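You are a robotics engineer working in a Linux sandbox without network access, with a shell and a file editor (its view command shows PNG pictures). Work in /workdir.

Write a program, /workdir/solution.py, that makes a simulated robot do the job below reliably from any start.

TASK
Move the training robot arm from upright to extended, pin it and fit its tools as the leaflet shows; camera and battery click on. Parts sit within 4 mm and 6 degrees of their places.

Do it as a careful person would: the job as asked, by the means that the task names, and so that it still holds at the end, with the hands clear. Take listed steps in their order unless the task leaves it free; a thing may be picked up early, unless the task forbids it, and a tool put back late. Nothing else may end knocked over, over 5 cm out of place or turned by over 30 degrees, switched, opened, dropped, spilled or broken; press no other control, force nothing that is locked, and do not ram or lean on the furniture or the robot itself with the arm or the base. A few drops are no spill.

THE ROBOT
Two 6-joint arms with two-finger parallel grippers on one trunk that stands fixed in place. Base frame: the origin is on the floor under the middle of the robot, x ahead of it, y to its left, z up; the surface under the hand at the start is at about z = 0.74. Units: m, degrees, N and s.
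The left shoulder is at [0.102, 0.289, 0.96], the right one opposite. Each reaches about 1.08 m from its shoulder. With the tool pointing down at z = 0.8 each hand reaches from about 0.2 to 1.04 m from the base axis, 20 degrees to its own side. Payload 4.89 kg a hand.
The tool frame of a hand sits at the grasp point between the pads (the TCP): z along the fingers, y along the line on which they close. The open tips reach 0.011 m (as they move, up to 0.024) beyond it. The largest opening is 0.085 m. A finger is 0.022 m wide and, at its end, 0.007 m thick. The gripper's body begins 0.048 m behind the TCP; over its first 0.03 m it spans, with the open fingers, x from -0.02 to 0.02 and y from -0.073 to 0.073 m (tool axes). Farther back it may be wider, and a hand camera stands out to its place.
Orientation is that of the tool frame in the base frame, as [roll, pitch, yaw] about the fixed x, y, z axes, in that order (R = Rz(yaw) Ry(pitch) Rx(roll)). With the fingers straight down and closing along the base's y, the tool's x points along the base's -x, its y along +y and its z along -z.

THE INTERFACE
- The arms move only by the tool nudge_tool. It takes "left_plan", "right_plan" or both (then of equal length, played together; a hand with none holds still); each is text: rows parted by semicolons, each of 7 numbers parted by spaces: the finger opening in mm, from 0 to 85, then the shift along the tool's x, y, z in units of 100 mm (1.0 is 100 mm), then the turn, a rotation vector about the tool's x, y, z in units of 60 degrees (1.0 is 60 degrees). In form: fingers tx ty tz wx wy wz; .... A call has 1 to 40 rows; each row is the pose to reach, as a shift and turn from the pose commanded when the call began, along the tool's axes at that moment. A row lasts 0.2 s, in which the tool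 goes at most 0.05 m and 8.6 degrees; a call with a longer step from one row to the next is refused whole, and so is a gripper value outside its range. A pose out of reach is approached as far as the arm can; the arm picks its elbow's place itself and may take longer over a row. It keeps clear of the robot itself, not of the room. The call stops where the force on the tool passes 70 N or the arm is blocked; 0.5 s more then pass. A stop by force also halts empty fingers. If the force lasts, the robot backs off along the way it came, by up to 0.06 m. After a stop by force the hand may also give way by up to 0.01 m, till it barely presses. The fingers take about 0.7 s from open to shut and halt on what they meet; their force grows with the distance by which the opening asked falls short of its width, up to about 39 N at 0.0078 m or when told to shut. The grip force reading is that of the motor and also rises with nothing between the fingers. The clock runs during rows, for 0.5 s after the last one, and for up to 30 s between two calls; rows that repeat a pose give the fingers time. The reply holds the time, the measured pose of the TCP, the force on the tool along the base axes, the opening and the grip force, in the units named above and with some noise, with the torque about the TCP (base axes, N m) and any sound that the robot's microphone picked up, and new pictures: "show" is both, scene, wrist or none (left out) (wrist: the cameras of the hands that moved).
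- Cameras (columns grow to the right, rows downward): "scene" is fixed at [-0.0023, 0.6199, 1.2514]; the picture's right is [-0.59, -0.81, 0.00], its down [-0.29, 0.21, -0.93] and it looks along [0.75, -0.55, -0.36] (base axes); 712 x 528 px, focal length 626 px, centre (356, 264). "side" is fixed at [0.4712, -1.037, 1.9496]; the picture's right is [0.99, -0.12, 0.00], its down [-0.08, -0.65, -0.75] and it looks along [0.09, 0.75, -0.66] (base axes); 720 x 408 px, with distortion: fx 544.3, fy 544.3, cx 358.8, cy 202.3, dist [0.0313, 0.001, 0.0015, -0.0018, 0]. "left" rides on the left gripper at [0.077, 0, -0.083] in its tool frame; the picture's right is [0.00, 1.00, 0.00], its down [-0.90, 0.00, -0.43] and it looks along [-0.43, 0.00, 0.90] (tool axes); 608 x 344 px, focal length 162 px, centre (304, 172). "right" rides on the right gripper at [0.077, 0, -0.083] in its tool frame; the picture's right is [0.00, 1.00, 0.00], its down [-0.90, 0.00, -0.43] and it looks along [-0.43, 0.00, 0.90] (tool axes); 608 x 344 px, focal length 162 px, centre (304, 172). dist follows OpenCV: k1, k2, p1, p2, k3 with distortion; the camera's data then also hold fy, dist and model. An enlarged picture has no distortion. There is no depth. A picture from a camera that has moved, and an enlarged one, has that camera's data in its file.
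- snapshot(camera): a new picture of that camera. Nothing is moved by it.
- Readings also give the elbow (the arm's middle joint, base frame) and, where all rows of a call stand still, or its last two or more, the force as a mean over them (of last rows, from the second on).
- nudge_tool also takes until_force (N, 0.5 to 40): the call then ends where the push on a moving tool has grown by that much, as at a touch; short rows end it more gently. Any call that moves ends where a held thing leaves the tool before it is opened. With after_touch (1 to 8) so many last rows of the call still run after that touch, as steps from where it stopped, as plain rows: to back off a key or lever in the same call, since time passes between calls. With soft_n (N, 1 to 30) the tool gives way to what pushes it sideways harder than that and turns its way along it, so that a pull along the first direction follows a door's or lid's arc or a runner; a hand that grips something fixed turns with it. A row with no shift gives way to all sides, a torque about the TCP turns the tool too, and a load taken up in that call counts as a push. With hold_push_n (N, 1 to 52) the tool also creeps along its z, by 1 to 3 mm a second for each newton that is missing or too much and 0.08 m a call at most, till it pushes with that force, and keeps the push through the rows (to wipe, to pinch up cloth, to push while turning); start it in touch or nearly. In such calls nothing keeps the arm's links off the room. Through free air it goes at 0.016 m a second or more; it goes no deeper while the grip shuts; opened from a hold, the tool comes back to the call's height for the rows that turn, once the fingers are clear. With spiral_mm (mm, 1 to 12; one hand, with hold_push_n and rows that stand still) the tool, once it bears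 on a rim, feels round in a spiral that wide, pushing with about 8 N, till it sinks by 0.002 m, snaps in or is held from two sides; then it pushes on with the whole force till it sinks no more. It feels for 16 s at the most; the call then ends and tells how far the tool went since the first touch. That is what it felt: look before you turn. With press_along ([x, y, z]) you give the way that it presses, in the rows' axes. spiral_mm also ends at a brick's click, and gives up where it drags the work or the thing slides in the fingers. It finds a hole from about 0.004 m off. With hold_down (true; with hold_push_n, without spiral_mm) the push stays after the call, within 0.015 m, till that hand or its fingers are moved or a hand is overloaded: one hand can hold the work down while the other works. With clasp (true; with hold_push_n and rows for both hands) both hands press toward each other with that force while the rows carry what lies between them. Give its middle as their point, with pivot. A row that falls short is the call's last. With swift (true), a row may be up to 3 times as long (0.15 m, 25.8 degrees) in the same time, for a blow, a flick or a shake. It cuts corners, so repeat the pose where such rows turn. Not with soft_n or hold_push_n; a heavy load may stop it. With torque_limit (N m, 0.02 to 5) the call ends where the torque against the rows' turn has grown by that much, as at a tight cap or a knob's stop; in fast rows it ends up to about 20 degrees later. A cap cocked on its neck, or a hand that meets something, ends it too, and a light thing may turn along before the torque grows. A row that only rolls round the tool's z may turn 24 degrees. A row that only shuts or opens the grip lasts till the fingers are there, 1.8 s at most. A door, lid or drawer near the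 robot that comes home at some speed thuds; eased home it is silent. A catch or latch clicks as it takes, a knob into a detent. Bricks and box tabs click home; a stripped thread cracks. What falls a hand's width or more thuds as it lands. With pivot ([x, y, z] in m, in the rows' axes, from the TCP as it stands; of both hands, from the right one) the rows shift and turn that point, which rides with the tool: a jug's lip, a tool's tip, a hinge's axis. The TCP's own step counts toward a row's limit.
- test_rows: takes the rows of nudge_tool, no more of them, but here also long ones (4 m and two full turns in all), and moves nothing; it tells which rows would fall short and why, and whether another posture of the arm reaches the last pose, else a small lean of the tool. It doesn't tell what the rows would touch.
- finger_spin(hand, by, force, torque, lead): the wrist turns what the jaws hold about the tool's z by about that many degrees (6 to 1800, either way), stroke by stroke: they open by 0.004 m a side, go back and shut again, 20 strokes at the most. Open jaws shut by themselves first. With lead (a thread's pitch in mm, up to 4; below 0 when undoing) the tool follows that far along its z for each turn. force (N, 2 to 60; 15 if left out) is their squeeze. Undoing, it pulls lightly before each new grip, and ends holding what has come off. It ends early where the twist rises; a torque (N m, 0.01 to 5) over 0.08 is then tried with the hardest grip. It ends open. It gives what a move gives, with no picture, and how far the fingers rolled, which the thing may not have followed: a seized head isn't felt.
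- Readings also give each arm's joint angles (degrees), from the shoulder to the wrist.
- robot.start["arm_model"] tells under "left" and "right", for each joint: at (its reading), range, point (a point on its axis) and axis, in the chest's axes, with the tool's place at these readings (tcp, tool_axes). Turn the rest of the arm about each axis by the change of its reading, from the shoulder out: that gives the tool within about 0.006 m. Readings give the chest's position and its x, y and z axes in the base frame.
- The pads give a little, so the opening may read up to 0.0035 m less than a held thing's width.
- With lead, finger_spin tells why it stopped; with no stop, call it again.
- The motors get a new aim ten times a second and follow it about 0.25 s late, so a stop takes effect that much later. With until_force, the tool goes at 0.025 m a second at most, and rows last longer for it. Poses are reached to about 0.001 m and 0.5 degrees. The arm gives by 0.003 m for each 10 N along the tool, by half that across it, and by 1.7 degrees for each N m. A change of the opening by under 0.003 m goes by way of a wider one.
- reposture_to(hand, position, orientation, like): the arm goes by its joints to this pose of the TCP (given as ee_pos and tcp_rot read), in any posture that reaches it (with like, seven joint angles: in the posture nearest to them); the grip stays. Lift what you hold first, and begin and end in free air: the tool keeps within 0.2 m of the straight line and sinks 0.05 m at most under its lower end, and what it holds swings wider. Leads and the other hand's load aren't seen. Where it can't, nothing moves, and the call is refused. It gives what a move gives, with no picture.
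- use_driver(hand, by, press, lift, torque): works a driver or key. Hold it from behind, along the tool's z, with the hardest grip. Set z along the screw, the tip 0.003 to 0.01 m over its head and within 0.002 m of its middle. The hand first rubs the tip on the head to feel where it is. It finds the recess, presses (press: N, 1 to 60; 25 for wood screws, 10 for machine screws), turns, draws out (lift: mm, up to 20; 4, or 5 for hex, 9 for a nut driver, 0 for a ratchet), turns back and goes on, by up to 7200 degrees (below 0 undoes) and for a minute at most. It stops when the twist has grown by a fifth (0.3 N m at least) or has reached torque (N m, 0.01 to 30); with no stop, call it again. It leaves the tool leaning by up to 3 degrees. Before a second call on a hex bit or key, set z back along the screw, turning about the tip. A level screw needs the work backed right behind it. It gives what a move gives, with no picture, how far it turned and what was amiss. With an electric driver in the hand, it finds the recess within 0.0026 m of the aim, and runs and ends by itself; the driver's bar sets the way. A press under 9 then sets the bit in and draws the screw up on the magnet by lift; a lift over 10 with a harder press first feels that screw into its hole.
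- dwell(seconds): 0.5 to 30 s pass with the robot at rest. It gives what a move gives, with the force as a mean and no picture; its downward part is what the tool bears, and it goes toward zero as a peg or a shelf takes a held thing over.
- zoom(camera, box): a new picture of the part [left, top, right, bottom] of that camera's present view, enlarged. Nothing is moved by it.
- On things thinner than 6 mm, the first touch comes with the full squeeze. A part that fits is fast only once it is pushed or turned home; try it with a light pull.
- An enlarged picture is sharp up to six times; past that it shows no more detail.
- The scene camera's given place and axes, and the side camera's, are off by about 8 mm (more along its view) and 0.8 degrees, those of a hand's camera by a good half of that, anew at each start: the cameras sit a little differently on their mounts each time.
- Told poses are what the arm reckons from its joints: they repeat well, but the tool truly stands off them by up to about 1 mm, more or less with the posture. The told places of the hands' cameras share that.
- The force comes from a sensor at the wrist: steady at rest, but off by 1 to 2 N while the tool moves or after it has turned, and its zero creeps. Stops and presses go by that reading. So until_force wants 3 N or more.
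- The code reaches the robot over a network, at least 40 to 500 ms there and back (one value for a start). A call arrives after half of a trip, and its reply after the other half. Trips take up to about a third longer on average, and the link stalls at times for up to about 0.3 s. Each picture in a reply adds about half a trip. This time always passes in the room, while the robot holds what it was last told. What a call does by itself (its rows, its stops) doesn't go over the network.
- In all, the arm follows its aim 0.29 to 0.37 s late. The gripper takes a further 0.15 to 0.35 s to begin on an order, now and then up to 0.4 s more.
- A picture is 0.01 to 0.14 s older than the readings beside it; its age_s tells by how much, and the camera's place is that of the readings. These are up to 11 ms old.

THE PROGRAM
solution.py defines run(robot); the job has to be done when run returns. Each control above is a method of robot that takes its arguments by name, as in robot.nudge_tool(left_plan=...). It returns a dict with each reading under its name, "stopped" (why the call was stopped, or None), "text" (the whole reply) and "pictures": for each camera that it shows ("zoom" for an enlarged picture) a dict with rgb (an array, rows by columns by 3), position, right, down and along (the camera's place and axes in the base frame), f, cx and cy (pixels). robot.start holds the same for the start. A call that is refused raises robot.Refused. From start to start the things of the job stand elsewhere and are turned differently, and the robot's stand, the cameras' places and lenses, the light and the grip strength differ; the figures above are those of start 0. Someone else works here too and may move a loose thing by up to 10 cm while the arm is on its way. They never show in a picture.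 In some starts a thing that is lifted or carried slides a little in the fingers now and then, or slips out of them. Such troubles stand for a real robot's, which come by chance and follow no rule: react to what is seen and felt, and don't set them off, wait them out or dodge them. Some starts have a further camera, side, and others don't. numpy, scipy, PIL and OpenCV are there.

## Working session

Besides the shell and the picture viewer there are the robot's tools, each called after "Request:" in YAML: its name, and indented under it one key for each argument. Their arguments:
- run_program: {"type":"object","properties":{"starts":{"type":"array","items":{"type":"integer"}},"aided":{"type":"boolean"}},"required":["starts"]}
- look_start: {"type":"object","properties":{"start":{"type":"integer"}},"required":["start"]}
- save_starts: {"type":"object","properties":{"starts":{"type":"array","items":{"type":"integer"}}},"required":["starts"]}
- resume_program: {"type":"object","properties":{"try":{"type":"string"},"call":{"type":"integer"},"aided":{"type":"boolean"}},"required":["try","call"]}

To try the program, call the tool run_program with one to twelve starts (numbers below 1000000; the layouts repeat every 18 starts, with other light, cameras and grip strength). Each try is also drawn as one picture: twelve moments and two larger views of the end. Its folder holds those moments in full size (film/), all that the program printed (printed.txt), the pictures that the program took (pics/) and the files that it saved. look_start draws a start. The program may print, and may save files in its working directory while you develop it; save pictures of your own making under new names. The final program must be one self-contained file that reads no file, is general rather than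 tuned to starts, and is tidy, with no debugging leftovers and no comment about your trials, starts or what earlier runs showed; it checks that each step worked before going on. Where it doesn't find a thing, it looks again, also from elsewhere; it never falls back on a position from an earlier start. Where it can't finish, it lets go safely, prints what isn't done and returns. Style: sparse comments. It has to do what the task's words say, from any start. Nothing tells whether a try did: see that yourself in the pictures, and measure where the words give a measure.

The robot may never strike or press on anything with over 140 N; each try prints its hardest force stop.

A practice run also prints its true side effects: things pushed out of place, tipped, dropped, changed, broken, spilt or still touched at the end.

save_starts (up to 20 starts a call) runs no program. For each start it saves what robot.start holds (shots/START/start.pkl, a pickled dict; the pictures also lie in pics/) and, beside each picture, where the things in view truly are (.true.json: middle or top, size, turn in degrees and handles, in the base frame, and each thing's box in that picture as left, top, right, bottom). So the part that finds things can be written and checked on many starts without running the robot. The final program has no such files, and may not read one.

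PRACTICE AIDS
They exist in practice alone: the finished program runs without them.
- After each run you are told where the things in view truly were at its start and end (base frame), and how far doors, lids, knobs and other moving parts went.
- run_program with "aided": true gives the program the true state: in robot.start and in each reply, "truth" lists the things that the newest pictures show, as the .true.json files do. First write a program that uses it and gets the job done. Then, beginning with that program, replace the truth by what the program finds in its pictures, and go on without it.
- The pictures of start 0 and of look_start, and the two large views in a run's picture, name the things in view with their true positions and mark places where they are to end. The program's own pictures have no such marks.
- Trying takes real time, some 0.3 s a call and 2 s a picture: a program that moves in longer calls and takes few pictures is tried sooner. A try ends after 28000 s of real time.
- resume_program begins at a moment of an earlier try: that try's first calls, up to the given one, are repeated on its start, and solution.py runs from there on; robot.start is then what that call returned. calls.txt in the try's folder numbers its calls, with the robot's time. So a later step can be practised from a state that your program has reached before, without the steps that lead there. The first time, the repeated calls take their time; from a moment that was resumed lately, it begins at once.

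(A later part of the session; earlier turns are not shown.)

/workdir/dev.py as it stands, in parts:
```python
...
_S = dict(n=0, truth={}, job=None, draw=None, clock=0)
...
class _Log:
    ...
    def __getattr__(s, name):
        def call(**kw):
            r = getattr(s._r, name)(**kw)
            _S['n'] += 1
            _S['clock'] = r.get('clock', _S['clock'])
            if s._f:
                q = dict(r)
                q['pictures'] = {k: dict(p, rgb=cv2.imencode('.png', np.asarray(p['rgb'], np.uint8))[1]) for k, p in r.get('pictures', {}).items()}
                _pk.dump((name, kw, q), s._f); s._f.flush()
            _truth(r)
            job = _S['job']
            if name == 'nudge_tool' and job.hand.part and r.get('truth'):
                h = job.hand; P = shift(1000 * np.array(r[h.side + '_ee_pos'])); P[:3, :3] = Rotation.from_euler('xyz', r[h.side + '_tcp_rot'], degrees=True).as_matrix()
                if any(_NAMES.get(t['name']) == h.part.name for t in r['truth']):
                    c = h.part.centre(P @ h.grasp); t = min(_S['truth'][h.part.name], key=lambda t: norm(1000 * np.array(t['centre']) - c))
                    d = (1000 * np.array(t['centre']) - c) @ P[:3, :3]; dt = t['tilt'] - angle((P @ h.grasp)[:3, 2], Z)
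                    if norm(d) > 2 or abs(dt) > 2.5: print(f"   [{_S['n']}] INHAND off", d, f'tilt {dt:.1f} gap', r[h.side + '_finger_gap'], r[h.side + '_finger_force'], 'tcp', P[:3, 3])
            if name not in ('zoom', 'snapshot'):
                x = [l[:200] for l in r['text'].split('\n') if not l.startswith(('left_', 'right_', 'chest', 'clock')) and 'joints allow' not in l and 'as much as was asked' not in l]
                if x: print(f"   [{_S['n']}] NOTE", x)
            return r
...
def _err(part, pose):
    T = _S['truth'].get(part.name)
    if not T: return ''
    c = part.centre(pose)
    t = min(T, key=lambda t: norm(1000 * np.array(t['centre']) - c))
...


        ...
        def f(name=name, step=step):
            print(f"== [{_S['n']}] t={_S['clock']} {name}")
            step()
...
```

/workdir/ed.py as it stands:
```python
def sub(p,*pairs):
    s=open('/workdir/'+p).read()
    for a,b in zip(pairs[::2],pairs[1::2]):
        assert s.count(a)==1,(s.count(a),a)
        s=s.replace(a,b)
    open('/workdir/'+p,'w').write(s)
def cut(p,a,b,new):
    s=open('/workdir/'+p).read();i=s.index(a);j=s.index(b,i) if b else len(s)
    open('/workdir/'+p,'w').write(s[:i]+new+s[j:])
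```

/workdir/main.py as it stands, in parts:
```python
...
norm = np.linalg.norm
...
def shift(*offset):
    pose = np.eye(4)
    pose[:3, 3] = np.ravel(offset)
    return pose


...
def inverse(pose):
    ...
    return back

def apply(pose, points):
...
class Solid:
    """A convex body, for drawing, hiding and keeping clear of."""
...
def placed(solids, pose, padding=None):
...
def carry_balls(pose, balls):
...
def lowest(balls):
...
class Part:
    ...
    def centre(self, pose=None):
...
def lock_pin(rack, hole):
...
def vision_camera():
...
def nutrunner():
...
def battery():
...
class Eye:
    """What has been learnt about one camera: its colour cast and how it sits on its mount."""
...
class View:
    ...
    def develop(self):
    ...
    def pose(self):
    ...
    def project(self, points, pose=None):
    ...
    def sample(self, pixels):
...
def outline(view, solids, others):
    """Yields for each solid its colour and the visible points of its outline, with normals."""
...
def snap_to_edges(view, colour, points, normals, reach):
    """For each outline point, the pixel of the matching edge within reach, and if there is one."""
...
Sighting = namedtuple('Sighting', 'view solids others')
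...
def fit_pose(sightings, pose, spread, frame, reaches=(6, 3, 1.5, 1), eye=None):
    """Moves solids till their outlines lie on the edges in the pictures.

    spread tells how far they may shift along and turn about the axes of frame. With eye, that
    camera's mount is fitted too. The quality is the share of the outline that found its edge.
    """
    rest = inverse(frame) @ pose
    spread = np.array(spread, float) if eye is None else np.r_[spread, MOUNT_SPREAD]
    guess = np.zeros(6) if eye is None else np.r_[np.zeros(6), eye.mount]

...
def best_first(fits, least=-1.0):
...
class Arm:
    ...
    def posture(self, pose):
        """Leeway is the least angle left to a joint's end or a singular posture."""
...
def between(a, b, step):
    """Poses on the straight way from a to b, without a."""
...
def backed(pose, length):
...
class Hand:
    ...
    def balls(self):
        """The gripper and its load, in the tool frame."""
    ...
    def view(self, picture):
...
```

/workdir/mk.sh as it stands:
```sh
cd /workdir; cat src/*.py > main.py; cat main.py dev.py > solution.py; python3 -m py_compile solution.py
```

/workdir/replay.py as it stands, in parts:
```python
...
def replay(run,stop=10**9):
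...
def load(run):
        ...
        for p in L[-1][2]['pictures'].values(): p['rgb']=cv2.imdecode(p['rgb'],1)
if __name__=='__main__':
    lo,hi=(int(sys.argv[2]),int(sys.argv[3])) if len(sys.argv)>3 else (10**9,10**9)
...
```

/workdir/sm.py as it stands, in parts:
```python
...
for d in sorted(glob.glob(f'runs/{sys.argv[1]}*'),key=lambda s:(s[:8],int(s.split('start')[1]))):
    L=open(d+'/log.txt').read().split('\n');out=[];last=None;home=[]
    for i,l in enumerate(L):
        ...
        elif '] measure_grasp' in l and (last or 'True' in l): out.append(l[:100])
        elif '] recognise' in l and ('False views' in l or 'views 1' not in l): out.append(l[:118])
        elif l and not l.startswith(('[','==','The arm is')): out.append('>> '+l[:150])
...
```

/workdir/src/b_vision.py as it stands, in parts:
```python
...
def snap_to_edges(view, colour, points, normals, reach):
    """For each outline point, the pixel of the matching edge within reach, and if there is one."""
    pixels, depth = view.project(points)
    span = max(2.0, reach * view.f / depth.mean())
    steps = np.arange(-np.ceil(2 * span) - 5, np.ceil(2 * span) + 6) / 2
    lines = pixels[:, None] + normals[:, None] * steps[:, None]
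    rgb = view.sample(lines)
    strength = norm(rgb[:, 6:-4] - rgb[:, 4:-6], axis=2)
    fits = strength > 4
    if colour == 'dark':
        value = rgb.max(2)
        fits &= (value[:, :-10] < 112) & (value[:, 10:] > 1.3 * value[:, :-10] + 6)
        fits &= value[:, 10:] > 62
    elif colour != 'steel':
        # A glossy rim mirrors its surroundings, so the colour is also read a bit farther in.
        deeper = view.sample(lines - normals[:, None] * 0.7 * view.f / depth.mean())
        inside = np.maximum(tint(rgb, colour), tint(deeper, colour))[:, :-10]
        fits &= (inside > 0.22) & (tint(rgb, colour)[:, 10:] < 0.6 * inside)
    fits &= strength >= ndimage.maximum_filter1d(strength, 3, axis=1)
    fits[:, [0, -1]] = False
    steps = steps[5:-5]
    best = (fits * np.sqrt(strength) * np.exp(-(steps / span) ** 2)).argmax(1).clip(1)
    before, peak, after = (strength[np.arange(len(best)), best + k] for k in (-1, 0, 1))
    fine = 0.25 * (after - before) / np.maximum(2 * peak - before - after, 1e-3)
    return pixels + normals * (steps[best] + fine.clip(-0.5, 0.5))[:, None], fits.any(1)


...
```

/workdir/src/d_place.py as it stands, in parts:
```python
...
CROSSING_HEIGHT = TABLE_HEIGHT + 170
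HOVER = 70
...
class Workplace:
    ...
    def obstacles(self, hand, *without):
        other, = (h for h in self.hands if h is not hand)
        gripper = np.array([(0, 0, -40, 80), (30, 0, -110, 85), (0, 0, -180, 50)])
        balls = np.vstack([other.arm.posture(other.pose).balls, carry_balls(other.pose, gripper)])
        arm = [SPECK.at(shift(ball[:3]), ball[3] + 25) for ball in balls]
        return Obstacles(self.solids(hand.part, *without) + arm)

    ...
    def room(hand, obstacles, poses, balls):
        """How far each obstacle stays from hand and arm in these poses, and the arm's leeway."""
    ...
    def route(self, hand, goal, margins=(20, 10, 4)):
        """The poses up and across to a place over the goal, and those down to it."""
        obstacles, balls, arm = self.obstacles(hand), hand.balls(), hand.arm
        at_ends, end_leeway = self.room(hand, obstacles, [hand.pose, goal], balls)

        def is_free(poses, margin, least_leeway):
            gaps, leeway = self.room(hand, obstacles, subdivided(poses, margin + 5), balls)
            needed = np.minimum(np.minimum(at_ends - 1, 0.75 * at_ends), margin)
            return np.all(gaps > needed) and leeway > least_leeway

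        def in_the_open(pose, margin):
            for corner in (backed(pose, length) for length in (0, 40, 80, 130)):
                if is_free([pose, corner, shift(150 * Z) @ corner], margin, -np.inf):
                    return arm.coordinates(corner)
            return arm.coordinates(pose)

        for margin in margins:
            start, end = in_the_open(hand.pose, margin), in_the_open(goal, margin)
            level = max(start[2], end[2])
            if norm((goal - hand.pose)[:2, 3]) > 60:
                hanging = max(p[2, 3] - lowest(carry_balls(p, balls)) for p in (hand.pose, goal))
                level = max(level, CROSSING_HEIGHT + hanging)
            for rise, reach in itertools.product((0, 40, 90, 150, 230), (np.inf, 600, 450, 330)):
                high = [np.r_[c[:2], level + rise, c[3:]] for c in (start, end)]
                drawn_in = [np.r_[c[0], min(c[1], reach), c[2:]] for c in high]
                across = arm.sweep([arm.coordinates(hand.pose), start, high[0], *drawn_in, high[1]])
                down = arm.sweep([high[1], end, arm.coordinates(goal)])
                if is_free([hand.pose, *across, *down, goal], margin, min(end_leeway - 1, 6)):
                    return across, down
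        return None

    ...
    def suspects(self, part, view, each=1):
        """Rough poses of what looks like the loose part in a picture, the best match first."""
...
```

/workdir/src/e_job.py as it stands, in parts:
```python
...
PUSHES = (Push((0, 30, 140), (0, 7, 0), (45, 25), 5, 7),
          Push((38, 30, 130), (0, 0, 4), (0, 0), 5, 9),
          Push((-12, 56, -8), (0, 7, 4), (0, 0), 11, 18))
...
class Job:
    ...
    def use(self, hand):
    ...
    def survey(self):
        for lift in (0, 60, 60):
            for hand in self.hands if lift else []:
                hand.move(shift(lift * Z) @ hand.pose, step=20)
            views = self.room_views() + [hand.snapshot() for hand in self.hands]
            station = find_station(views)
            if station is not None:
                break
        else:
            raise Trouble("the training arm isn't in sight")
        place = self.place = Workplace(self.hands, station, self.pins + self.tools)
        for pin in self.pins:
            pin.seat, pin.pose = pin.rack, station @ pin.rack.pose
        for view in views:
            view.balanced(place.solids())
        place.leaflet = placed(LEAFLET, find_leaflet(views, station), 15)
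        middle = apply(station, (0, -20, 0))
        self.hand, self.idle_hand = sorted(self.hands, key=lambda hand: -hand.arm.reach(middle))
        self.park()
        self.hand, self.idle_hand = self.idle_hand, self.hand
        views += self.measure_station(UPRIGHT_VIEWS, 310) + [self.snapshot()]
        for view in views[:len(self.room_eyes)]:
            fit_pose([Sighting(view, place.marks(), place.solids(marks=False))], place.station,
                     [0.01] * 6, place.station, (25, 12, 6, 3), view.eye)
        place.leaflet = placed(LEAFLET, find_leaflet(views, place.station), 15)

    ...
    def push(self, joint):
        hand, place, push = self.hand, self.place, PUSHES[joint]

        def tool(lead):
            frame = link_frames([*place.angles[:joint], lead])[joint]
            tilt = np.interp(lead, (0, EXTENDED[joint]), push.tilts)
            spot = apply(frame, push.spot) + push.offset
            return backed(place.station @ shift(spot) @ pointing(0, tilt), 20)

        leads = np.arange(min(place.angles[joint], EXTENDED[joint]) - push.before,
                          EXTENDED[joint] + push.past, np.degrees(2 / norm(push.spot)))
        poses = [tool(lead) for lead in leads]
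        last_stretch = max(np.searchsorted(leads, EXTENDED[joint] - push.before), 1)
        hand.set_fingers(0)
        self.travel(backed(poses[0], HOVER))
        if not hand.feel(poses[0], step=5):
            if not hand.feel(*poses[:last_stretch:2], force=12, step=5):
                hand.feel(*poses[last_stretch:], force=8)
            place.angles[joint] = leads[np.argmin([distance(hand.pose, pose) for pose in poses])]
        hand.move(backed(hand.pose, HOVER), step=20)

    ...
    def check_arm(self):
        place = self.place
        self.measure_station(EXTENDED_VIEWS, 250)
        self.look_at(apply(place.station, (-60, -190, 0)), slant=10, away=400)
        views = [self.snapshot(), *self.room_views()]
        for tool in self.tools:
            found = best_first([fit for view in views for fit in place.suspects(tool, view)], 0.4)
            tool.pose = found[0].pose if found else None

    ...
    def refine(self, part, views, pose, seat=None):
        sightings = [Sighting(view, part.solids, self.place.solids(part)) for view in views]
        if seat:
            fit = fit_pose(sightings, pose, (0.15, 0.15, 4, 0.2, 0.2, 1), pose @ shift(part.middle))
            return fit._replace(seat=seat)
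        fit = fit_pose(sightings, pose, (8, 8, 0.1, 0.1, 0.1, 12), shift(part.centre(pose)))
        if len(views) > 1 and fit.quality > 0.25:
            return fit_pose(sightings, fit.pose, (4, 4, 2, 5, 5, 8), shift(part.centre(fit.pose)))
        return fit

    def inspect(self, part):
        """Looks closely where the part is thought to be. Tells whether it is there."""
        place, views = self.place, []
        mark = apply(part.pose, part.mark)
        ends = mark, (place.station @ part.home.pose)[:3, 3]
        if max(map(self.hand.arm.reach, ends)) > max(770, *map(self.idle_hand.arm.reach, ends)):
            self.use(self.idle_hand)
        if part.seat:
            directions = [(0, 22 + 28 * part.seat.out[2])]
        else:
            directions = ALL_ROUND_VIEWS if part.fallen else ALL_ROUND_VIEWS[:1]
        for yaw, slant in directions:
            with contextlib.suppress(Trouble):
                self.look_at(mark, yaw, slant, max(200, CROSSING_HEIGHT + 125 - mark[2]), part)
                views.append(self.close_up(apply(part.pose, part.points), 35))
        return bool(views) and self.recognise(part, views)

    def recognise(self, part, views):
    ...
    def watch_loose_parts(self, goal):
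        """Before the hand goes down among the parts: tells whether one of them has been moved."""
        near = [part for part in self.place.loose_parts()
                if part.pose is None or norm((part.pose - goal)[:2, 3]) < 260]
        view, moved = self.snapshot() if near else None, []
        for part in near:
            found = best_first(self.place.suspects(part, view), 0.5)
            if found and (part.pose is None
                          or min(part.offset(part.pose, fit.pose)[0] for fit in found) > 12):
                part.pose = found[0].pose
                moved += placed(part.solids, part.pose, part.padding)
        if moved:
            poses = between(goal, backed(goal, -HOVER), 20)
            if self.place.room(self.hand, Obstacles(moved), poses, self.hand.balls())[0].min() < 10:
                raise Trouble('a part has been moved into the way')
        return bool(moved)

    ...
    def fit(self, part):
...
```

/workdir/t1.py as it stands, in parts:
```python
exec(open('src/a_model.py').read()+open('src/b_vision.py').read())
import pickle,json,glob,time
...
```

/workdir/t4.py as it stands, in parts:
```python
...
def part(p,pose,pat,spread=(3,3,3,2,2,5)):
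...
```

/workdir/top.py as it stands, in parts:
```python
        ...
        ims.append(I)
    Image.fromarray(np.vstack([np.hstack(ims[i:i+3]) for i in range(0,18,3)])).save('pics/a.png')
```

View /workdir/pics/m.png

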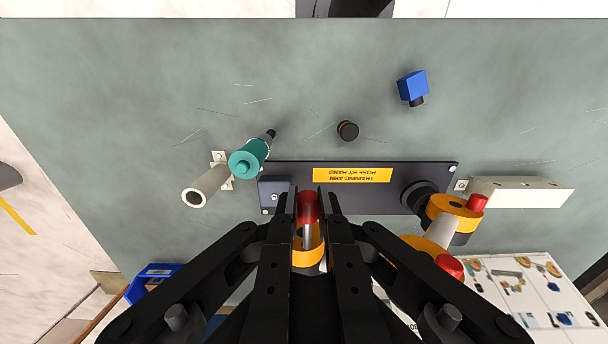

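```bash
cd /workdir && python3 - <<'EOF'
from ed import *
sub('src/d_place.py',"ball[3] + 25) for ball","ball[3] + 72) for ball",
"""        at_ends, end_leeway = self.room(hand, obstacles, [hand.pose, goal], balls)
""","""        at_ends, _ = self.room(hand, obstacles, [hand.pose, goal], balls)
        wanted_leeway = min(arm.posture(hand.pose).leeway - 1, 6)
""",
"margin, min(end_leeway - 1, 6)):","margin, wanted_leeway):",
"""            level = max(start[2], end[2])
            if norm((goal - hand.pose)[:2, 3]) > 60:
                hanging = max(p[2, 3] - lowest(carry_balls(p, balls)) for p in (hand.pose, goal))
                level = max(level, CROSSING_HEIGHT + hanging)
            for rise, reach in itertools.product((0, 40, 90, 150, 230), (np.inf, 600, 450, 330)):
                high = [np.r_[c[:2], level + rise, c[3:]] for c in (start, end)]
""","""            usual = max(start[2], end[2], bottom)
            levels = dict.fromkeys(max(usual + rise, bottom) for rise in (0, 40, 90, 150, 230, -80))
            for level, reach in itertools.product(levels, (np.inf, 600, 450, 330)):
                high = [np.r_[c[:2], level, c[3:]] for c in (start, end)]
""",
"""        def is_free(poses""","""        hanging = max(pose[2, 3] - lowest(carry_balls(pose, balls)) for pose in (hand.pose, goal))
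        bottom = CROSSING_HEIGHT + hanging if norm((goal - hand.pose)[:2, 3]) > 60 else 0

        def is_free(poses""",
"leeway - 1, 6)\n\n        hanging","leeway - 1, 6)\n        hanging")
sub('src/e_job.py',"(0, -20, 0))","(0, -80, 0))",
"""        poses = [tool(lead) for lead in leads]
""","""        leeway = {hand: min(hand.arm.posture(backed(tool(lead), HOVER + 30)).leeway for lead in leads)
                  for hand in self.hands}
        if leeway[self.hand] < min(12, leeway[self.idle_hand]):
            self.use(self.idle_hand)
        hand, poses = self.hand, [tool(lead) for lead in leads]
""",
"        hand, place, push = self.hand, self.place, PUSHES[joint]\n","        place, push = self.place, PUSHES[joint]\n",
"""            found = best_first([fit for view in views for fit in place.suspects(tool, view)], 0.4)
""","""            found = [fit for view in views for fit in best_first(place.suspects(tool, view), 0.4)]
""",
"""            return fit_pose(sightings, fit.pose, (4, 4, 2, 5, 5, 8), shift(part.centre(fit.pose)))
        return fit
""","""            leaning = fit_pose(sightings, fit.pose, (4, 4, 2, 5, 5, 8), shift(part.centre(fit.pose)))
            if leaning.quality > fit.quality + 0.05:
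                return leaning._replace(quality=leaning.quality - 0.05)
        return fit
""",
"        if len(views) > 1 and fit.quality > 0.25:","        if part.fallen and len(views) > 1 and fit.quality > 0.25:",
"ALL_ROUND_VIEWS if part.fallen else","ALL_ROUND_VIEWS if part.fallen or not part.is_round else",
"        return bool(views) and self.recognise(part, views)\n",
"""        if not views or not self.recognise(part, views):
            return False
        return norm(apply(part.pose, part.mark) - mark) < 25 or self.inspect(part)
""",
"between(goal, backed(goal, -HOVER), 20)","between(goal, backed(goal, 0 if self.hand.part else -HOVER), 20)",
"self.hand.balls())[0].min() < 10:","self.hand.balls())[0].min() < 3:")
EOF
sh mk.sh
```

```text
(no output)
```

Request:
run_program:
  starts: [6,12,13,14,15,16,17]
  aided: true

```text
start 6: the program ran to its end; ended at 636 s after 244 calls; force stops 0; side effects: none; picture: runs/015_start6/film.png
truly, at the start (base frame, m): lock pin middle [0.747, 0.265, 0.774], turned -90.0 degrees; lock pin middle [0.747, 0.215, 0.774], turned -90.0 degrees; lock pin middle [0.747, 0.165, 0.774], turned -90.0 degrees; model nutrunner middle [0.576, -0.085, 0.816], turned 82.0 degrees; round battery middle [0.643, -0.282, 0.755], turned 89.0 degrees; vision camera middle [0.646, -0.178, 0.754], turned -122.0 degrees; wrist ring middle [0.76, 0.058, 1.095], turned to -0.0 degrees (shut 0.0, open 75.0); forearm middle [0.788, 0.051, 1.024], turned to -0.0 degrees (shut 0.0, open 55.0); upper arm middle [0.76, 0.05, 0.895], turned to -0.0 degrees (shut 0.0, open 50.0)
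truly, at the end (base frame, m): lock pin middle [0.754, -0.18, 0.898], turned -90.0 degrees; lock pin middle [0.755, -0.056, 0.936], turned -90.0 degrees; lock pin middle [0.755, 0.068, 0.835], turned -90.0 degrees; model nutrunner middle [0.76, -0.235, 0.877], turned 81.0 degrees; round battery middle [0.76, -0.235, 0.961], turned 93.0 degrees; vision camera middle [0.788, -0.127, 0.937], turned -90.0 degrees
truly, parts that move: wrist ring turns from 0 (shut) to 75 (open) degrees: -0 at the start, -0 to 75 on the way, 75 at the end; forearm turns from 0 (shut) to 55 (open) degrees: -0 at the start, -0 to 55 on the way, 55 at the end; upper arm turns from 0 (shut) to 50 (open) degrees: -0 at the start, -0 to 50 on the way, 50 at the end
[242] The arm is extended and pinned, and its tools are fitted.

start 12: the program ran to its end; ended at 416 s after 82 calls; force stops 0; side effects: none; picture: runs/015_start12/film.png
truly, at the start (base frame, m): lock pin middle [0.647, 0.265, 0.774], turned -90.0 degrees; lock pin middle [0.647, 0.215, 0.774], turned -90.0 degrees; lock pin middle [0.647, 0.165, 0.774], turned -90.0 degrees; model nutrunner middle [0.482, -0.185, 0.816], turned 152.0 degrees; round battery middle [0.575, -0.234, 0.755], turned -59.0 degrees; vision camera middle [0.721, 0.155, 0.754], turned -114.0 degrees; wrist ring middle [0.66, 0.058, 1.095], turned to -0.0 degrees (shut 0.0, open 75.0); forearm middle [0.688, 0.051, 1.024], turned to -0.0 degrees (shut 0.0, open 55.0); upper arm middle [0.66, 0.05, 0.895], turned to -0.0 degrees (shut 0.0, open 50.0)
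truly, at the end (base frame, m): lock pin middle [0.647, 0.265, 0.774], turned -90.0 degrees; lock pin middle [0.647, 0.215, 0.774], turned -90.0 degrees; lock pin middle [0.647, 0.165, 0.774], turned -90.0 degrees; model nutrunner middle [0.482, -0.185, 0.816], turned 152.0 degrees; round battery middle [0.575, -0.234, 0.755], turned -59.0 degrees; vision camera middle [0.721, 0.155, 0.754], turned -114.0 degrees
truly, parts that move: wrist ring turns from 0 (shut) to 75 (open) degrees: -0 at the start, -0 to 75 on the way, 75 at the end; forearm turns from 0 (shut) to 55 (open) degrees: -0 at the start, -0 to 55 on the way, 55 at the end; upper arm turns from 0 (shut) to 50 (open) degrees: -0 at the start, -0 to 50 on the way, 50 at the end
[65] Trying again: a part has been moved into the way.
[68] Trying again: there is no way to grip the pin.
[70] Trying again: there is no way to grip the pin.
[72] Trying again: there is no way to grip the pin.
[74] Trying again: there is no way to grip the pin.
[76] Trying again: there is no way to grip the pin.
[78] Trying again: there is no way to grip the pin.
[80] Stopped: there is no way to grip the pin. Not done:

start 13: the program ran to its end; ended at 513 s after 228 calls; force stops 0; side effects: none; picture: runs/015_start13/film.png
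truly, at the start (base frame, m): lock pin middle [0.747, 0.165, 0.774], turned -90.0 degrees; lock pin middle [0.747, 0.115, 0.774], turned -90.0 degrees; lock pin middle [0.747, 0.065, 0.774], turned -90.0 degrees; model nutrunner middle [0.573, -0.361, 0.816], turned 140.0 degrees; round battery middle [0.608, -0.104, 0.755], turned -99.0 degrees; vision camera middle [0.637, -0.036, 0.754], turned 8.0 degrees; wrist ring middle [0.76, -0.042, 1.095], turned to -0.0 degrees (shut 0.0, open 75.0); forearm middle [0.788, -0.049, 1.024], turned to -0.0 degrees (shut 0.0, open 55.0); upper arm middle [0.76, -0.05, 0.895], turned to -0.0 degrees (shut 0.0, open 50.0)
truly, at the end (base frame, m): lock pin middle [0.755, -0.28, 0.898], turned -90.0 degrees; lock pin middle [0.755, -0.156, 0.936], turned -90.0 degrees; lock pin middle [0.755, -0.032, 0.835], turned -90.0 degrees; model nutrunner middle [0.76, -0.335, 0.877], turned 135.0 degrees; round battery middle [0.76, -0.335, 0.961], turned -98.0 degrees; vision camera middle [0.788, -0.227, 0.937], turned -90.0 degrees
truly, parts that move: wrist ring turns from 0 (shut) to 75 (open) degrees: -0 at the start, -0 to 75 on the way, 75 at the end; forearm turns from 0 (shut) to 55 (open) degrees: -0 at the start, -0 to 55 on the way, 55 at the end; upper arm turns from 0 (shut) to 50 (open) degrees: -0 at the start, -0 to 50 on the way, 50 at the end
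[226] The arm is extended and pinned, and its tools are fitted.

start 14: the program ran to its end; ended at 439 s after 202 calls; force stops 0; side effects: none; picture: runs/015_start14/film.png
truly, at the start (base frame, m): lock pin middle [0.697, 0.615, 0.774], turned -90.0 degrees; lock pin middle [0.697, 0.565, 0.774], turned -90.0 degrees; lock pin middle [0.697, 0.515, 0.774], turned -90.0 degrees; model nutrunner middle [0.558, 0.019, 0.816], turned 10.0 degrees; round battery middle [0.598, 0.072, 0.755], turned -171.0 degrees; vision camera middle [0.525, 0.096, 0.754], turned -134.0 degrees; wrist ring middle [0.71, 0.408, 1.095], turned to -0.0 degrees (shut 0.0, open 75.0); forearm middle [0.738, 0.401, 1.024], turned to -0.0 degrees (shut 0.0, open 55.0); upper arm middle [0.71, 0.4, 0.895], turned to -0.0 degrees (shut 0.0, open 50.0)
truly, at the end (base frame, m): lock pin middle [0.705, 0.17, 0.898], turned -90.0 degrees; lock pin middle [0.705, 0.294, 0.936], turned -90.0 degrees; lock pin middle [0.705, 0.418, 0.835], turned -90.0 degrees; model nutrunner middle [0.71, 0.115, 0.877], turned 5.0 degrees; round battery middle [0.71, 0.115, 0.961], turned -176.0 degrees; vision camera middle [0.738, 0.223, 0.937], turned -90.0 degrees
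truly, parts that move: wrist ring turns from 0 (shut) to 75 (open) degrees: -0 at the start, -0 to 75 on the way, 75 at the end; forearm turns from 0 (shut) to 55 (open) degrees: -0 at the start, -0 to 55 on the way, 55 at the end; upper arm turns from 0 (shut) to 50 (open) degrees: -0 at the start, -0 to 50 on the way, 50 at the end
[201] The arm is extended and pinned, and its tools are fitted.

start 15: the program ran to its end; ended at 662 s after 241 calls; force stops 0; side effects: none; picture: runs/015_start15/film.png
truly, at the start (base frame, m): lock pin middle [0.447, 0.265, 0.774], turned -90.0 degrees; lock pin middle [0.447, 0.215, 0.774], turned -90.0 degrees; lock pin middle [0.447, 0.165, 0.774], turned -90.0 degrees; model nutrunner middle [0.348, -0.023, 0.816], turned 63.0 degrees; round battery middle [0.276, 0.018, 0.755], turned -110.0 degrees; vision camera middle [0.301, -0.23, 0.754], turned -11.0 degrees; forearm middle [0.488, 0.051, 1.024], turned to -0.0 degrees (shut 0.0, open 55.0); leaflet middle [0.684, 0.332, 0.873], turned -106.0 degrees; wrist ring middle [0.46, 0.058, 1.095], turned to -0.0 degrees (shut 0.0, open 75.0); upper arm middle [0.46, 0.05, 0.895], turned to -0.0 degrees (shut 0.0, open 50.0)
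truly, at the end (base frame, m): lock pin middle [0.455, -0.18, 0.898], turned -90.0 degrees; lock pin middle [0.455, -0.056, 0.936], turned -90.0 degrees; lock pin middle [0.455, 0.068, 0.835], turned -90.0 degrees; model nutrunner middle [0.348, -0.023, 0.816], turned 63.0 degrees; round battery middle [0.276, 0.018, 0.755], turned -110.0 degrees; vision camera middle [0.301, -0.23, 0.754], turned -11.0 degrees
truly, parts that move: forearm turns from 0 (shut) to 55 (open) degrees: -0 at the start, -0 to 55 on the way, 55 at the end; wrist ring turns from 0 (shut) to 75 (open) degrees: -0 at the start, -0 to 75 on the way, 75 at the end; upper arm turns from 0 (shut) to 50 (open) degrees: -0 at the start, -0 to 50 on the way, 50 at the end
[148] Trying again: the left arm has no free way.
[161] Trying again: the left arm has no free way.
[174] Trying again: the left arm has no free way.
[187] Trying again: the left arm has no free way.
[200] Trying again: the left arm has no free way.
[213] Trying again: the left arm has no free way.
[226] Trying again: the left arm has no free way.
[239] Stopped: the left arm has no free way. Not done:

start 16: the program ran to its end; ended at 512 s after 228 calls; force stops 0; side effects: none; picture: runs/015_start16/film.png
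truly, at the start (base frame, m): lock pin middle [0.647, 0.265, 0.774], turned -90.0 degrees; lock pin middle [0.647, 0.215, 0.774], turned -90.0 degrees; lock pin middle [0.647, 0.165, 0.774], turned -90.0 degrees; model nutrunner middle [0.825, -0.246, 0.816], turned -68.0 degrees; round battery middle [0.466, -0.269, 0.755], turned -145.0 degrees; vision camera middle [0.525, -0.12, 0.754], turned -142.0 degrees; wrist ring middle [0.66, 0.058, 1.095], turned to -0.0 degrees (shut 0.0, open 75.0); forearm middle [0.688, 0.051, 1.024], turned to -0.0 degrees (shut 0.0, open 55.0); upper arm middle [0.66, 0.05, 0.895], turned to -0.0 degrees (shut 0.0, open 50.0)
truly, at the end (base frame, m): lock pin middle [0.655, -0.18, 0.898], turned -90.0 degrees; lock pin middle [0.655, -0.056, 0.936], turned -90.0 degrees; lock pin middle [0.655, 0.068, 0.835], turned -90.0 degrees; model nutrunner middle [0.66, -0.235, 0.877], turned -67.0 degrees; round battery middle [0.66, -0.235, 0.961], turned -151.0 degrees; vision camera middle [0.688, -0.127, 0.937], turned -89.0 degrees
truly, parts that move: wrist ring turns from 0 (shut) to 75 (open) degrees: -0 at the start, -0 to 75 on the way, 75 at the end; forearm turns from 0 (shut) to 55 (open) degrees: -0 at the start, -0 to 55 on the way, 55 at the end; upper arm turns from 0 (shut) to 50 (open) degrees: -0 at the start, -0 to 50 on the way, 50 at the end
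[226] The arm is extended and pinned, and its tools are fitted.

start 17: the program ran to its end; ended at 569 s after 289 calls; force stops 0; side effects: none; picture: runs/015_start17/film.png
truly, at the start (base frame, m): lock pin middle [0.747, 0.565, 0.774], turned -90.0 degrees; lock pin middle [0.747, 0.515, 0.774], turned -90.0 degrees; lock pin middle [0.747, 0.465, 0.774], turned -90.0 degrees; model nutrunner middle [0.659, 0.183, 0.816], turned -14.0 degrees; round battery middle [0.572, 0.018, 0.755], turned 121.0 degrees; vision camera middle [0.576, 0.572, 0.754], turned -178.0 degrees; wrist ring middle [0.76, 0.358, 1.095], turned to -0.0 degrees (shut 0.0, open 75.0); forearm middle [0.788, 0.351, 1.024], turned to -0.0 degrees (shut 0.0, open 55.0); upper arm middle [0.76, 0.35, 0.895], turned to -0.0 degrees (shut 0.0, open 50.0)
truly, at the end (base frame, m): lock pin middle [0.755, 0.12, 0.898], turned -90.0 degrees; lock pin middle [0.755, 0.244, 0.936], turned -90.0 degrees; lock pin middle [0.755, 0.368, 0.835], turned -90.0 degrees; model nutrunner middle [0.659, 0.183, 0.816], turned -14.0 degrees; round battery middle [0.572, 0.018, 0.755], turned 121.0 degrees; vision camera middle [0.576, 0.572, 0.754], turned -178.0 degrees
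truly, parts that move: wrist ring turns from 0 (shut) to 75 (open) degrees: -0 at the start, -0 to 75 on the way, 75 at the end; forearm turns from 0 (shut) to 55 (open) degrees: -0 at the start, -0 to 55 on the way, 55 at the end; upper arm turns from 0 (shut) to 50 (open) degrees: -0 at the start, -0 to 50 on the way, 50 at the end
[148] Trying again: the camera isn't where it was.
[168] Trying again: the camera isn't where it was.
[188] Trying again: the camera isn't where it was.
[208] Trying again: the camera isn't where it was.
[228] Trying again: the camera isn't where it was.
[248] Trying again: the camera isn't where it was.
[268] Trying again: the camera isn't where it was.
[288] Stopped: the camera isn't where it was. Not done:
```

```bash
cd /workdir; cp main.py main_015.py; sed -i "s/'views 1' not in l/'views 1' not in l and slipped/; s/out=\[\];last=None;/out=[];last=None;slipped=any('slipped' in l or 'DROP' in l for l in L);/" sm.py; sed -i 's/if norm(d) > 2 or abs(dt) > 2.5/if norm(d) > 2.8 or abs(dt) > 2.5/' dev.py; python3 sm.py 015 4; grep -E " use |survey" runs/015*/log.txt | grep -v fit| cut -c1-60; grep -E "^   \[(13[0-9]|14[0-8])\]" runs/015_start17/log.txt | cut -c1-170 | head -8;  grep -E "^   \[(13[0-9]|14[0-8])\]" runs/015_start15/log.txt | cut -c1-170 | head; cat > t10.py <<'EOF'
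import io,contextlib
from replay import *
import replay as R
with contextlib.redirect_stdout(io.StringIO()): job=replay('015_start12',65)
print([(t.name,None if t.pose is None else (apply(inverse(job.place.station),t.centre()),R._err(t,t.pose))) for t in job.tools])
L=load('015_start12');v=job.hand.view(L[65][2]['pictures'][job.hand.side])
for t in job.tools: print(t.name,[(round(f.quality,2),R._err(t,f.pose)) for f in job.place.suspects(t,v)])
cv2.imwrite('pics/a.png',v.raw[...,::-1].astype(np.uint8))
EOF
python3 t10.py; python3 replay.py 015_start17 144 147 >/dev/null; ls pics/f_*; python3 - <<'EOF'
import cv2,glob,numpy as np
cv2.imwrite('/workdir/pics/m.png',np.hstack([cv2.imread('/workdir/pics/a.png')]+[cv2.resize(cv2.imread(f),(608,344),interpolation=cv2.INTER_AREA) for f in sorted(glob.glob('/workdir/pics/f_*'))[-1:]]))
EOF
```

```text
## 015_start6 calls 244 clock 635.5 cpu 34 home 0.1 0.3 0.6 0.4 0.5 0.7
   [139] INHAND off [-1.8 1.4 -0.4] tilt -0.6 gap 0.0178 20.2 tcp [666.4 262.6 791.6]
   [143] measure_grasp pin False err [-2.4 -1.2 0.3] yaw -6.4/-89.0 tilt 89.5/89 (0.3s)
## 015_start12 calls 82 clock 416.1 cpu 352 home 115.3 115.2 115.2 115.2 115.2 115.2
   >> Trying again: a part has been moved into the way.
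   >> Trying again: there is no way to grip the pin.
   >> Trying again: there is no way to grip the pin.
   >> Trying again: there is no way to grip the pin.
## 015_start13 calls 228 clock 512.5 cpu 34 home 0.1 0.3 0.3 0.3 0.5 0.6
## 015_start14 calls 202 clock 439.3 cpu 22 home 0.5 0.3 0.1 0.6 0.3 0.2
   [65] INHAND off [-0.8 2. 0.6] tilt -0.0 gap 0.0176 35.1 tcp [629.5 416.6 847.4]
   [88] INHAND off [-0.8 1.9 0.1] tilt -0.1 gap 0.018 34.8 tcp [637.5 293.5 953.9]
   [106] INHAND off [ 0. 1.6 -1.3] tilt -0.7 gap 0.0176 34.9 tcp [625.6 612.4 786.1]
   [110] measure_grasp pin False err [-0.5 -1.9 -0.8] yaw 125.6/-89.0 tilt 90.0/89 (0.3s)
## 015_start15 calls 241 clock 661.6 cpu 61 home 280.6 280.5 280.6 280.5 280.6 280.5
   >> Trying again: the left arm has no free way.
   >> Trying again: the left arm has no free way.
   >> Trying again: the left arm has no free way.
   >> Trying again: the left arm has no free way.
## 015_start16 calls 228 clock 511.9 cpu 27 home 0.1 0.4 0.3 0.3 0.7 0.5
## 015_start17 calls 289 clock 569.4 cpu 35 home 487.6 487.5 487.8 487.7 487.5 487.6
   [65] INHAND off [ 1.3 -0.3 1.5] tilt -4.1 gap 0.0177 34.4 tcp [674.3 368.5 850. ]
   [66] measure_grasp pin True err [0.2 0.2 1.1] yaw 1.1/-91.0 tilt 86.1/86 (0.3s)
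   [70] measure_grasp pin False err [ 0. -0. 1.2] yaw -24.6/-90.0 tilt 90.0/90 (0.2s)
   [145] fit aim q=0.58 d=[-0.2 0.4 -0. ][-0. -0. -0.1] camera at [-186.3 221.6
runs/015_start12/log.txt:   [10] survey right camera None | 
runs/015_start12/log.txt:   [60] use left (1.5s)
runs/015_start13/log.txt:   [10] survey right camera None | 
runs/015_start13/log.txt:   [60] use left (6.2s)
runs/015_start13/log.txt:   [93] use right (2.3s)
runs/015_start14/log.txt:   [11] survey left camera None | n
runs/015_start15/log.txt:   [10] survey right camera None | 
runs/015_start15/log.txt:   [110] use left (4.5s)
runs/015_start16/log.txt:   [10] survey right camera None | 
runs/015_start16/log.txt:   [60] use left (1.6s)
runs/015_start16/log.txt:   [140] use right (2.4s)
runs/015_start17/log.txt:   [11] survey left camera None | n
runs/015_start6/log.txt:   [10] survey right camera None | n
runs/015_start6/log.txt:   [60] use left (3.3s)
runs/015_start6/log.txt:   [114] use right (2.5s)
runs/015_start6/log.txt:   [128] use left (3.0s)
runs/015_start6/log.txt:   [160] use right (1.5s)
   [139] fit recognise q=0.74 d=[-1.4 -0.5  0.1][-0.  -0.   1.4] camera at [-186.1  221.2   14.1] err [ 1.  -0.5  0.2] yaw -178.6/-178.0 tilt 0.0/0
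   [139] fit recognise q=0.59 d=[-3.2 -0.1  0.1][-0.   0.   1.4] camera at [-174.1  221.5   14.1] err [13.  -0.2  0.3] yaw 1.4/-178.0 tilt 0.0/0
   [139] recognise camera True views 3 seat False err [ 1.  -0.5  0.2] yaw -178.6/-178.0 tilt 0.0/0 from home [487.7  88.3] (0.2s)
   [139] take left camera width 26 cost 3.5 open 48 coords [ 16.2 544.6 777.4  -0.   -0.    1.4] (0.2s)
   [144] feel {'step': 5} hit=False short [-0.5  0.3 -0.1] F [ 0.4 -0.1  0.4] gap 48.4 (0.0s)
   [145] fit aim q=0.58 d=[-0.2  0.4 -0. ][-0.  -0.  -0.1] camera at [-186.3  221.6   14. ] err [ 0.9 -0.1  0.2] yaw -178.8/-178.0 tilt 0.0/0
   [146] feel {'step': 5} hit=False short [-0.4 -0.  -0.1] F [-0.3 -0.3  0.2] gap 48.4 (0.0s)
   [147] fit aim q=0.33 d=[ 0.7 -0.1 -0. ][-0.   0.   0.2] camera at [-185.5  221.5   14. ] err [ 1.6 -0.2  0.2] yaw -178.5/-178.0 tilt 0.0/0
   [131] feel {'force': 12} hit=True short [-7.8  0.2  0.6] F [ 0.1 -0.4  0.5] gap 17.5 (0.0s)
   [131] press_in pin True left [0.2 0.2 0.6]  (0.0s)
   [136] fit recognise q=0.91 d=[0.  0.1 0. ][-0.  0.  0.] pin at [  -5.  -229.7  158.6] err [-0.3  0.1  0.5] yaw -2.9/-90.0 tilt 89.9/91
   [136] recognise pin True views 1 seat True err [-0.3  0.1  0.5] yaw -2.9/-90.0 tilt 89.9/91 from home [0.1 0. ] (0.0s)
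   [147] fit recognise q=0.86 d=[0.4 1.8 0. ][-0.  -0.   3.6] camera at [-158.2 -279.4   13.8] err [ 0.3  0.5 -0.1] yaw -11.4/-11.0 tilt 0.0/0
   [147] fit recognise q=0.51 d=[ 0.3  1.  -0. ][-0.   0.   3.8] camera at [-169.8 -277.1   13.8] err [-11.3   2.8  -0.2] yaw 168.8/-11.0 tilt 0.0/0
   [147] recognise camera True views 3 seat False err [ 0.3  0.5 -0.1] yaw -11.4/-11.0 tilt 0.0/0 from home [280.5  78.7] (0.3s)
   [147] take left camera width 26 cost 3.7 open 48 coords [-70.  689.7 777.1  -0.   -0.  -11.4] (0.1s)
[('camera', (array([ 62.6, 104.3,  14.9]), 'err [ 2.4 -1.   0.2] yaw -105.0/-114.0 tilt 0.0/0')), ('nutrunner', (array([-178.2, -235. ,   76.7]), 'err [-0.1  0.3  0.2] yaw 0.0/152.0 tilt 0.0/0')), ('battery', (array([-34.7, 139.4,  15.4]), 'err [ 51.2 423.3  -0.1] yaw 0.0/-59.0 tilt 0.0/0'))]
camera [(np.float64(0.7), 'err [ 0.6 -1.4 -0.6] yaw -120.0/-114.0 tilt 0.0/0'), (np.float64(0.28), 'err [-6.4  4.6 -0.6] yaw 0.0/-114.0 tilt 0.0/0')]
nutrunner []
battery [(np.float64(0.59), 'err [ 51.2 423.3  -0.1] yaw 0.0/-59.0 tilt 0.0/0'), (np.float64(0.56), 'err [ 54.  477.8  -0.1] yaw 0.0/-59.0 tilt 0.0/0'), (np.float64(0.43), 'err [-4.2  3.2 -0.1] yaw 0.0/-59.0 tilt 0.0/0'), (np.float64(0.42), 'err [ 0.  -0.8 -0.1] yaw 0.0/-59.0 tilt 0.0/0')]
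pics/f_145_0.png
pics/f_147_0.png
```

View /workdir/pics/m.png

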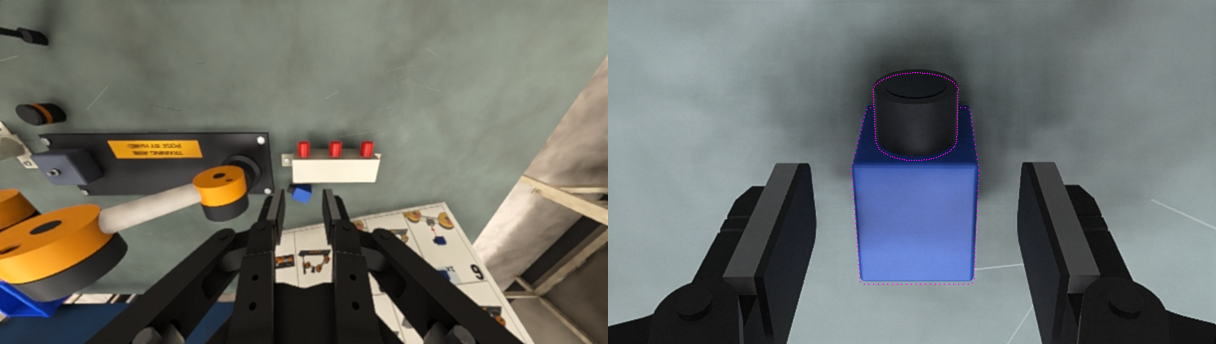

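```bash
cd /workdir && cat > grab.py <<'EOF'
"""grab.py MAIN RUN..: stores the inputs of all part fits of these runs in fits/RUN.pkl"""
import sys,io,contextlib,os,pickle,shutil
import builtins
_open=builtins.open
builtins.open=lambda p,*a,**k:_open(sys.argv[1] if p=='main.py' else p,*a,**k)
import replay as R
from replay import *
os.makedirs('fits',exist_ok=True)
old=R._fit_pose
def sd(s): return dict(s.__dict__)
for run in sys.argv[2:]:
    out=[]
    def fp(sightings,pose,spread,frame,*a,**k):
        f=old(sightings,pose,spread,frame,*a,**k)
        job=R._S['job'];part=next((p for p in job.place.parts if p.solids is sightings[0].solids),None)
        if part and R._S['truth'].get(part.name):
            c=part.centre(f.pose);t=min(R._S['truth'][part.name],key=lambda t:norm(1000*np.array(t['centre'])-c))
            out.append(dict(n=R._S['n'],name=part.name,held=bool(job.hand.part),truth=t,args=(pose,spread,frame,*a),q=f.quality,
              views=[dict(f=v.f,middle=v.middle,raw=v.__dict__.setdefault('u8',v.raw.astype(np.uint8)),size=v.size,told=v.told,mount=v.eye.mount.copy(),gain=v.rgb.mean((0,1))/v.raw.mean((0,1)),gripper=[sd(s) for s in v.gripper],others=[sd(s) for s in o]) for v,_,o in sightings]))
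        return f
    R._fit_pose=fp
    with contextlib.redirect_stdout(io.StringIO()): replay(run,150 if run=='015_start17' else 10**9)
    pickle.dump(out,open(f'fits/{run}.pkl','wb'));print(run,len(out),out[-1]['n'])
EOF
cat > refit.py <<'EOF'
"""refit.py: reruns stored fits with the current main.py"""
import pickle,glob,sys,collections
from main import *
np.set_printoptions(precision=1,suppress=True)
P={p.name:p for p in (lock_pin(None,None),vision_camera(),nutrunner(),battery())}
def S(d):
    s=Solid.__new__(Solid);s.__dict__.update(d);return s
def V(d):
    v=View.__new__(View);v.__dict__.update(d);v.raw=d['raw'].astype(np.float32);v.gripper=[S(s) for s in d['gripper']];v.eye=Eye();v.eye.gain,v.eye.mount=d['gain'],d['mount'];v.develop();return v
def sightings(r): return [Sighting(V(v),P[r['name']].solids,[S(s) for s in v['others']]) for v in r['views']]
if __name__=='__main__':
    good,bad=collections.defaultdict(list),collections.defaultdict(list)
    for fn in sorted(glob.glob('fits/*.pkl')):
        for r in pickle.load(open(fn,'rb')):
            if len(sys.argv)>1 and r['name'] not in sys.argv[1]: continue
            f=fit_pose(sightings(r),*r['args']);e=norm(P[r['name']].centre(f.pose)-1000*np.array(r['truth']['centre']))
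            (good if e<3.5 else bad)[r['name']].append((round(float(f.quality),2),fn[7:-4].replace('_start','/'),r['n'],round(float(e),1)))
    for k in good:
        print(k,'good',len(good[k]),'mean q %.3f err %.2f'%(np.mean([g[0] for g in good[k]]),np.mean([g[3] for g in good[k]])),sorted(set(good[k]))[:5]);print('   bad',len(bad[k]),sorted(set(bad[k]))[::-1][:4])
EOF
time python3 grab.py main_015.py 015_start17 015_start6 015_start13 015_start14 015_start16; time python3 refit.py
```

```text
015_start17 32 147
015_start6 59 242
015_start13 60 226
015_start14 60 201
015_start16 56 226
pin good 124 mean q 0.924 err 1.43 [(0.69, '5/14', 82, 2.1), (0.74, '5/14', 104, 2.1), (0.76, '5/14', 59, 2.2), (0.78, '5/6', 137, 1.9), (0.79, '5/14', 57, 2.1)]
   bad 12 [(0.85, '5/6', 97, 4.3), (0.85, '5/13', 109, 3.9), (0.8, '5/14', 110, 6.2), (0.78, '5/13', 134, 3.6)]
camera good 37 mean q 0.878 err 1.29 [(0.33, '5/17', 147, 1.6), (0.55, '5/14', 141, 2.3), (0.58, '5/17', 145, 0.9), (0.63, '5/14', 141, 1.8), (0.74, '5/17', 139, 1.2)]
   bad 16 [(0.59, '5/17', 139, 13.0), (0.58, '5/16', 154, 12.2), (0.58, '5/14', 129, 10.0), (0.56, '5/14', 141, 4.2)]
nutrunner good 39 mean q 0.856 err 1.32 [(0.58, '5/16', 187, 1.8), (0.64, '5/14', 162, 3.2), (0.72, '5/16', 187, 1.5), (0.73, '5/16', 187, 1.4), (0.73, '5/6', 203, 1.0)]
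   bad 3 [(0.63, '5/13', 187, 6.1), (0.52, '5/6', 203, 10.2), (0.34, '5/14', 162, 9.7)]
battery good 32 mean q 0.874 err 1.33 [(0.7, '5/13', 226, 1.1), (0.7, '5/6', 242, 1.0), (0.73, '5/13', 219, 1.3), (0.73, '5/6', 235, 1.3), (0.75, '5/16', 206, 1.4)]
   bad 4 [(0.09, '5/13', 210, 30.2), (0.08, '5/6', 226, 28.4), (0.08, '5/16', 210, 25.8), (0.08, '5/14', 185, 28.2)]
real	2m5.945s
user	2m23.553s
sys	0m3.184s

real	0m28.382s
user	0m25.732s
sys	0m3.202s
```

```bash
cd /workdir && cat > t10.py <<'EOF'
from refit import *
r=[r for r in pickle.load(open('fits/015_start17.pkl','rb')) if r['n']==147][0]
(v,s,o),=sightings(r);pose=r['args'][0]
print(v.f,v.eye.gain)
for c,pts,n in outline(v,placed(s,pose),o):
    e,f=snap_to_edges(v,c,pts,n,1.5);px,d=v.project(pts)
    print(c,len(pts),f.sum(),v.f/d.mean())
    for i in range(0,len(pts),12):
        l=v.sample(px[i][None,None]+n[i]*np.array([-6,-3,-1,1,3,6])[None,:,None])[0].astype(int)
        print(px[i].astype(int),f[i],round((e[i]-px[i])@n[i],1),*[','.join(map(str,x)) for x in l])
EOF
python3 t10.py
```

```text
531.5 [0.9 0.9 0.9]
blue 102 102 4.494957577256619
[251 277] True -0.6 94,124,190 77,108,177 82,104,147 144,157,157 141,154,147 140,153,145
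[247 224] True 0.0 64,82,133 46,65,116 35,51,87 132,144,145 130,141,136 131,144,137
[243 164] True 0.2 39,62,118 34,55,109 29,48,90 75,85,97 81,89,87 84,91,89
[257 109] True -0.3 15,24,50 14,25,51 23,32,56 47,54,60 52,57,54 57,62,59
[366 137] True -1.6 13,25,53 19,31,59 41,51,67 50,54,56 53,57,55 54,58,57
[369 199] True -1.0 74,96,152 26,46,98 52,63,85 88,97,95 93,101,97 95,103,99
[366 255] True -0.6 90,116,180 44,71,138 67,84,117 127,138,136 122,132,127 124,135,129
[335 281] True -0.5 94,123,186 93,123,187 91,116,160 132,146,149 133,146,138 131,144,137
[278 281] True -0.4 95,123,186 94,123,187 91,115,160 130,145,148 130,143,136 131,144,135
dark 120 11 4.628051276324748
[267 137] False -7.0 19,21,23 21,23,25 27,31,37 18,27,47 14,25,51 13,25,53
[266 108] False -7.0 25,27,29 27,28,30 34,37,40 25,32,46 13,22,45 13,24,49
[269  79] False -7.0 24,25,25 23,25,25 23,25,25 37,40,38 46,52,49 48,53,49
[297  70] False -6.0 18,23,23 22,25,25 21,23,23 33,36,34 42,47,43 45,50,46
[327  71] False -7.0 18,21,22 20,22,23 21,23,22 43,48,45 50,56,52 51,58,54
[350  86] False -6.0 22,24,24 21,22,22 34,37,35 44,49,45 45,50,47 47,52,49
[349 116] False -6.5 24,25,27 28,30,30 42,46,49 13,20,36 11,20,40 11,21,41
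[345 144] False -7.0 18,19,20 19,21,24 15,23,38 14,24,50 13,25,53 12,24,54
[318 156] True 6.3 30,31,32 23,25,30 15,23,43 11,26,59 11,26,62 19,38,87
[289 154] False -7.0 18,19,21 14,16,21 13,20,38 12,25,57 11,26,61 13,30,71
```

```bash
cd /workdir && python3 - <<'EOF'
from ed import *
sub('src/b_vision.py',"""1.3 * value[:, :-10] + 6)
        fits &= value[:, 10:] > 62
""","""1.2 * value[:, :-10] + 14)
""")
EOF
sh mk.sh; python3 refit.py camera,nutrunner,battery
```

```text
camera good 37 mean q 0.912 err 1.26 [(0.54, '5/14', 141, 2.3), (0.62, '5/14', 141, 1.9), (0.79, '5/14', 141, 1.4), (0.82, '5/14', 135, 1.8), (0.82, '5/14', 137, 1.7)]
   bad 16 [(0.66, '5/14', 141, 6.0), (0.59, '5/17', 139, 13.0), (0.58, '5/16', 154, 12.2), (0.57, '5/14', 129, 10.0)]
nutrunner good 39 mean q 0.859 err 1.32 [(0.58, '5/16', 187, 1.8), (0.64, '5/14', 162, 3.2), (0.72, '5/16', 187, 1.5), (0.73, '5/16', 187, 1.4), (0.74, '5/16', 187, 1.4)]
   bad 3 [(0.61, '5/13', 187, 6.7), (0.52, '5/6', 203, 10.2), (0.34, '5/14', 162, 9.7)]
battery good 32 mean q 0.907 err 1.34 [(0.7, '5/13', 226, 1.1), (0.71, '5/6', 242, 1.0), (0.73, '5/6', 235, 1.3), (0.74, '5/13', 219, 1.3), (0.81, '5/13', 210, 0.9)]
   bad 4 [(0.17, '5/6', 226, 27.3), (0.15, '5/13', 210, 28.6), (0.09, '5/16', 210, 22.1), (0.07, '5/14', 185, 27.4)]
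```

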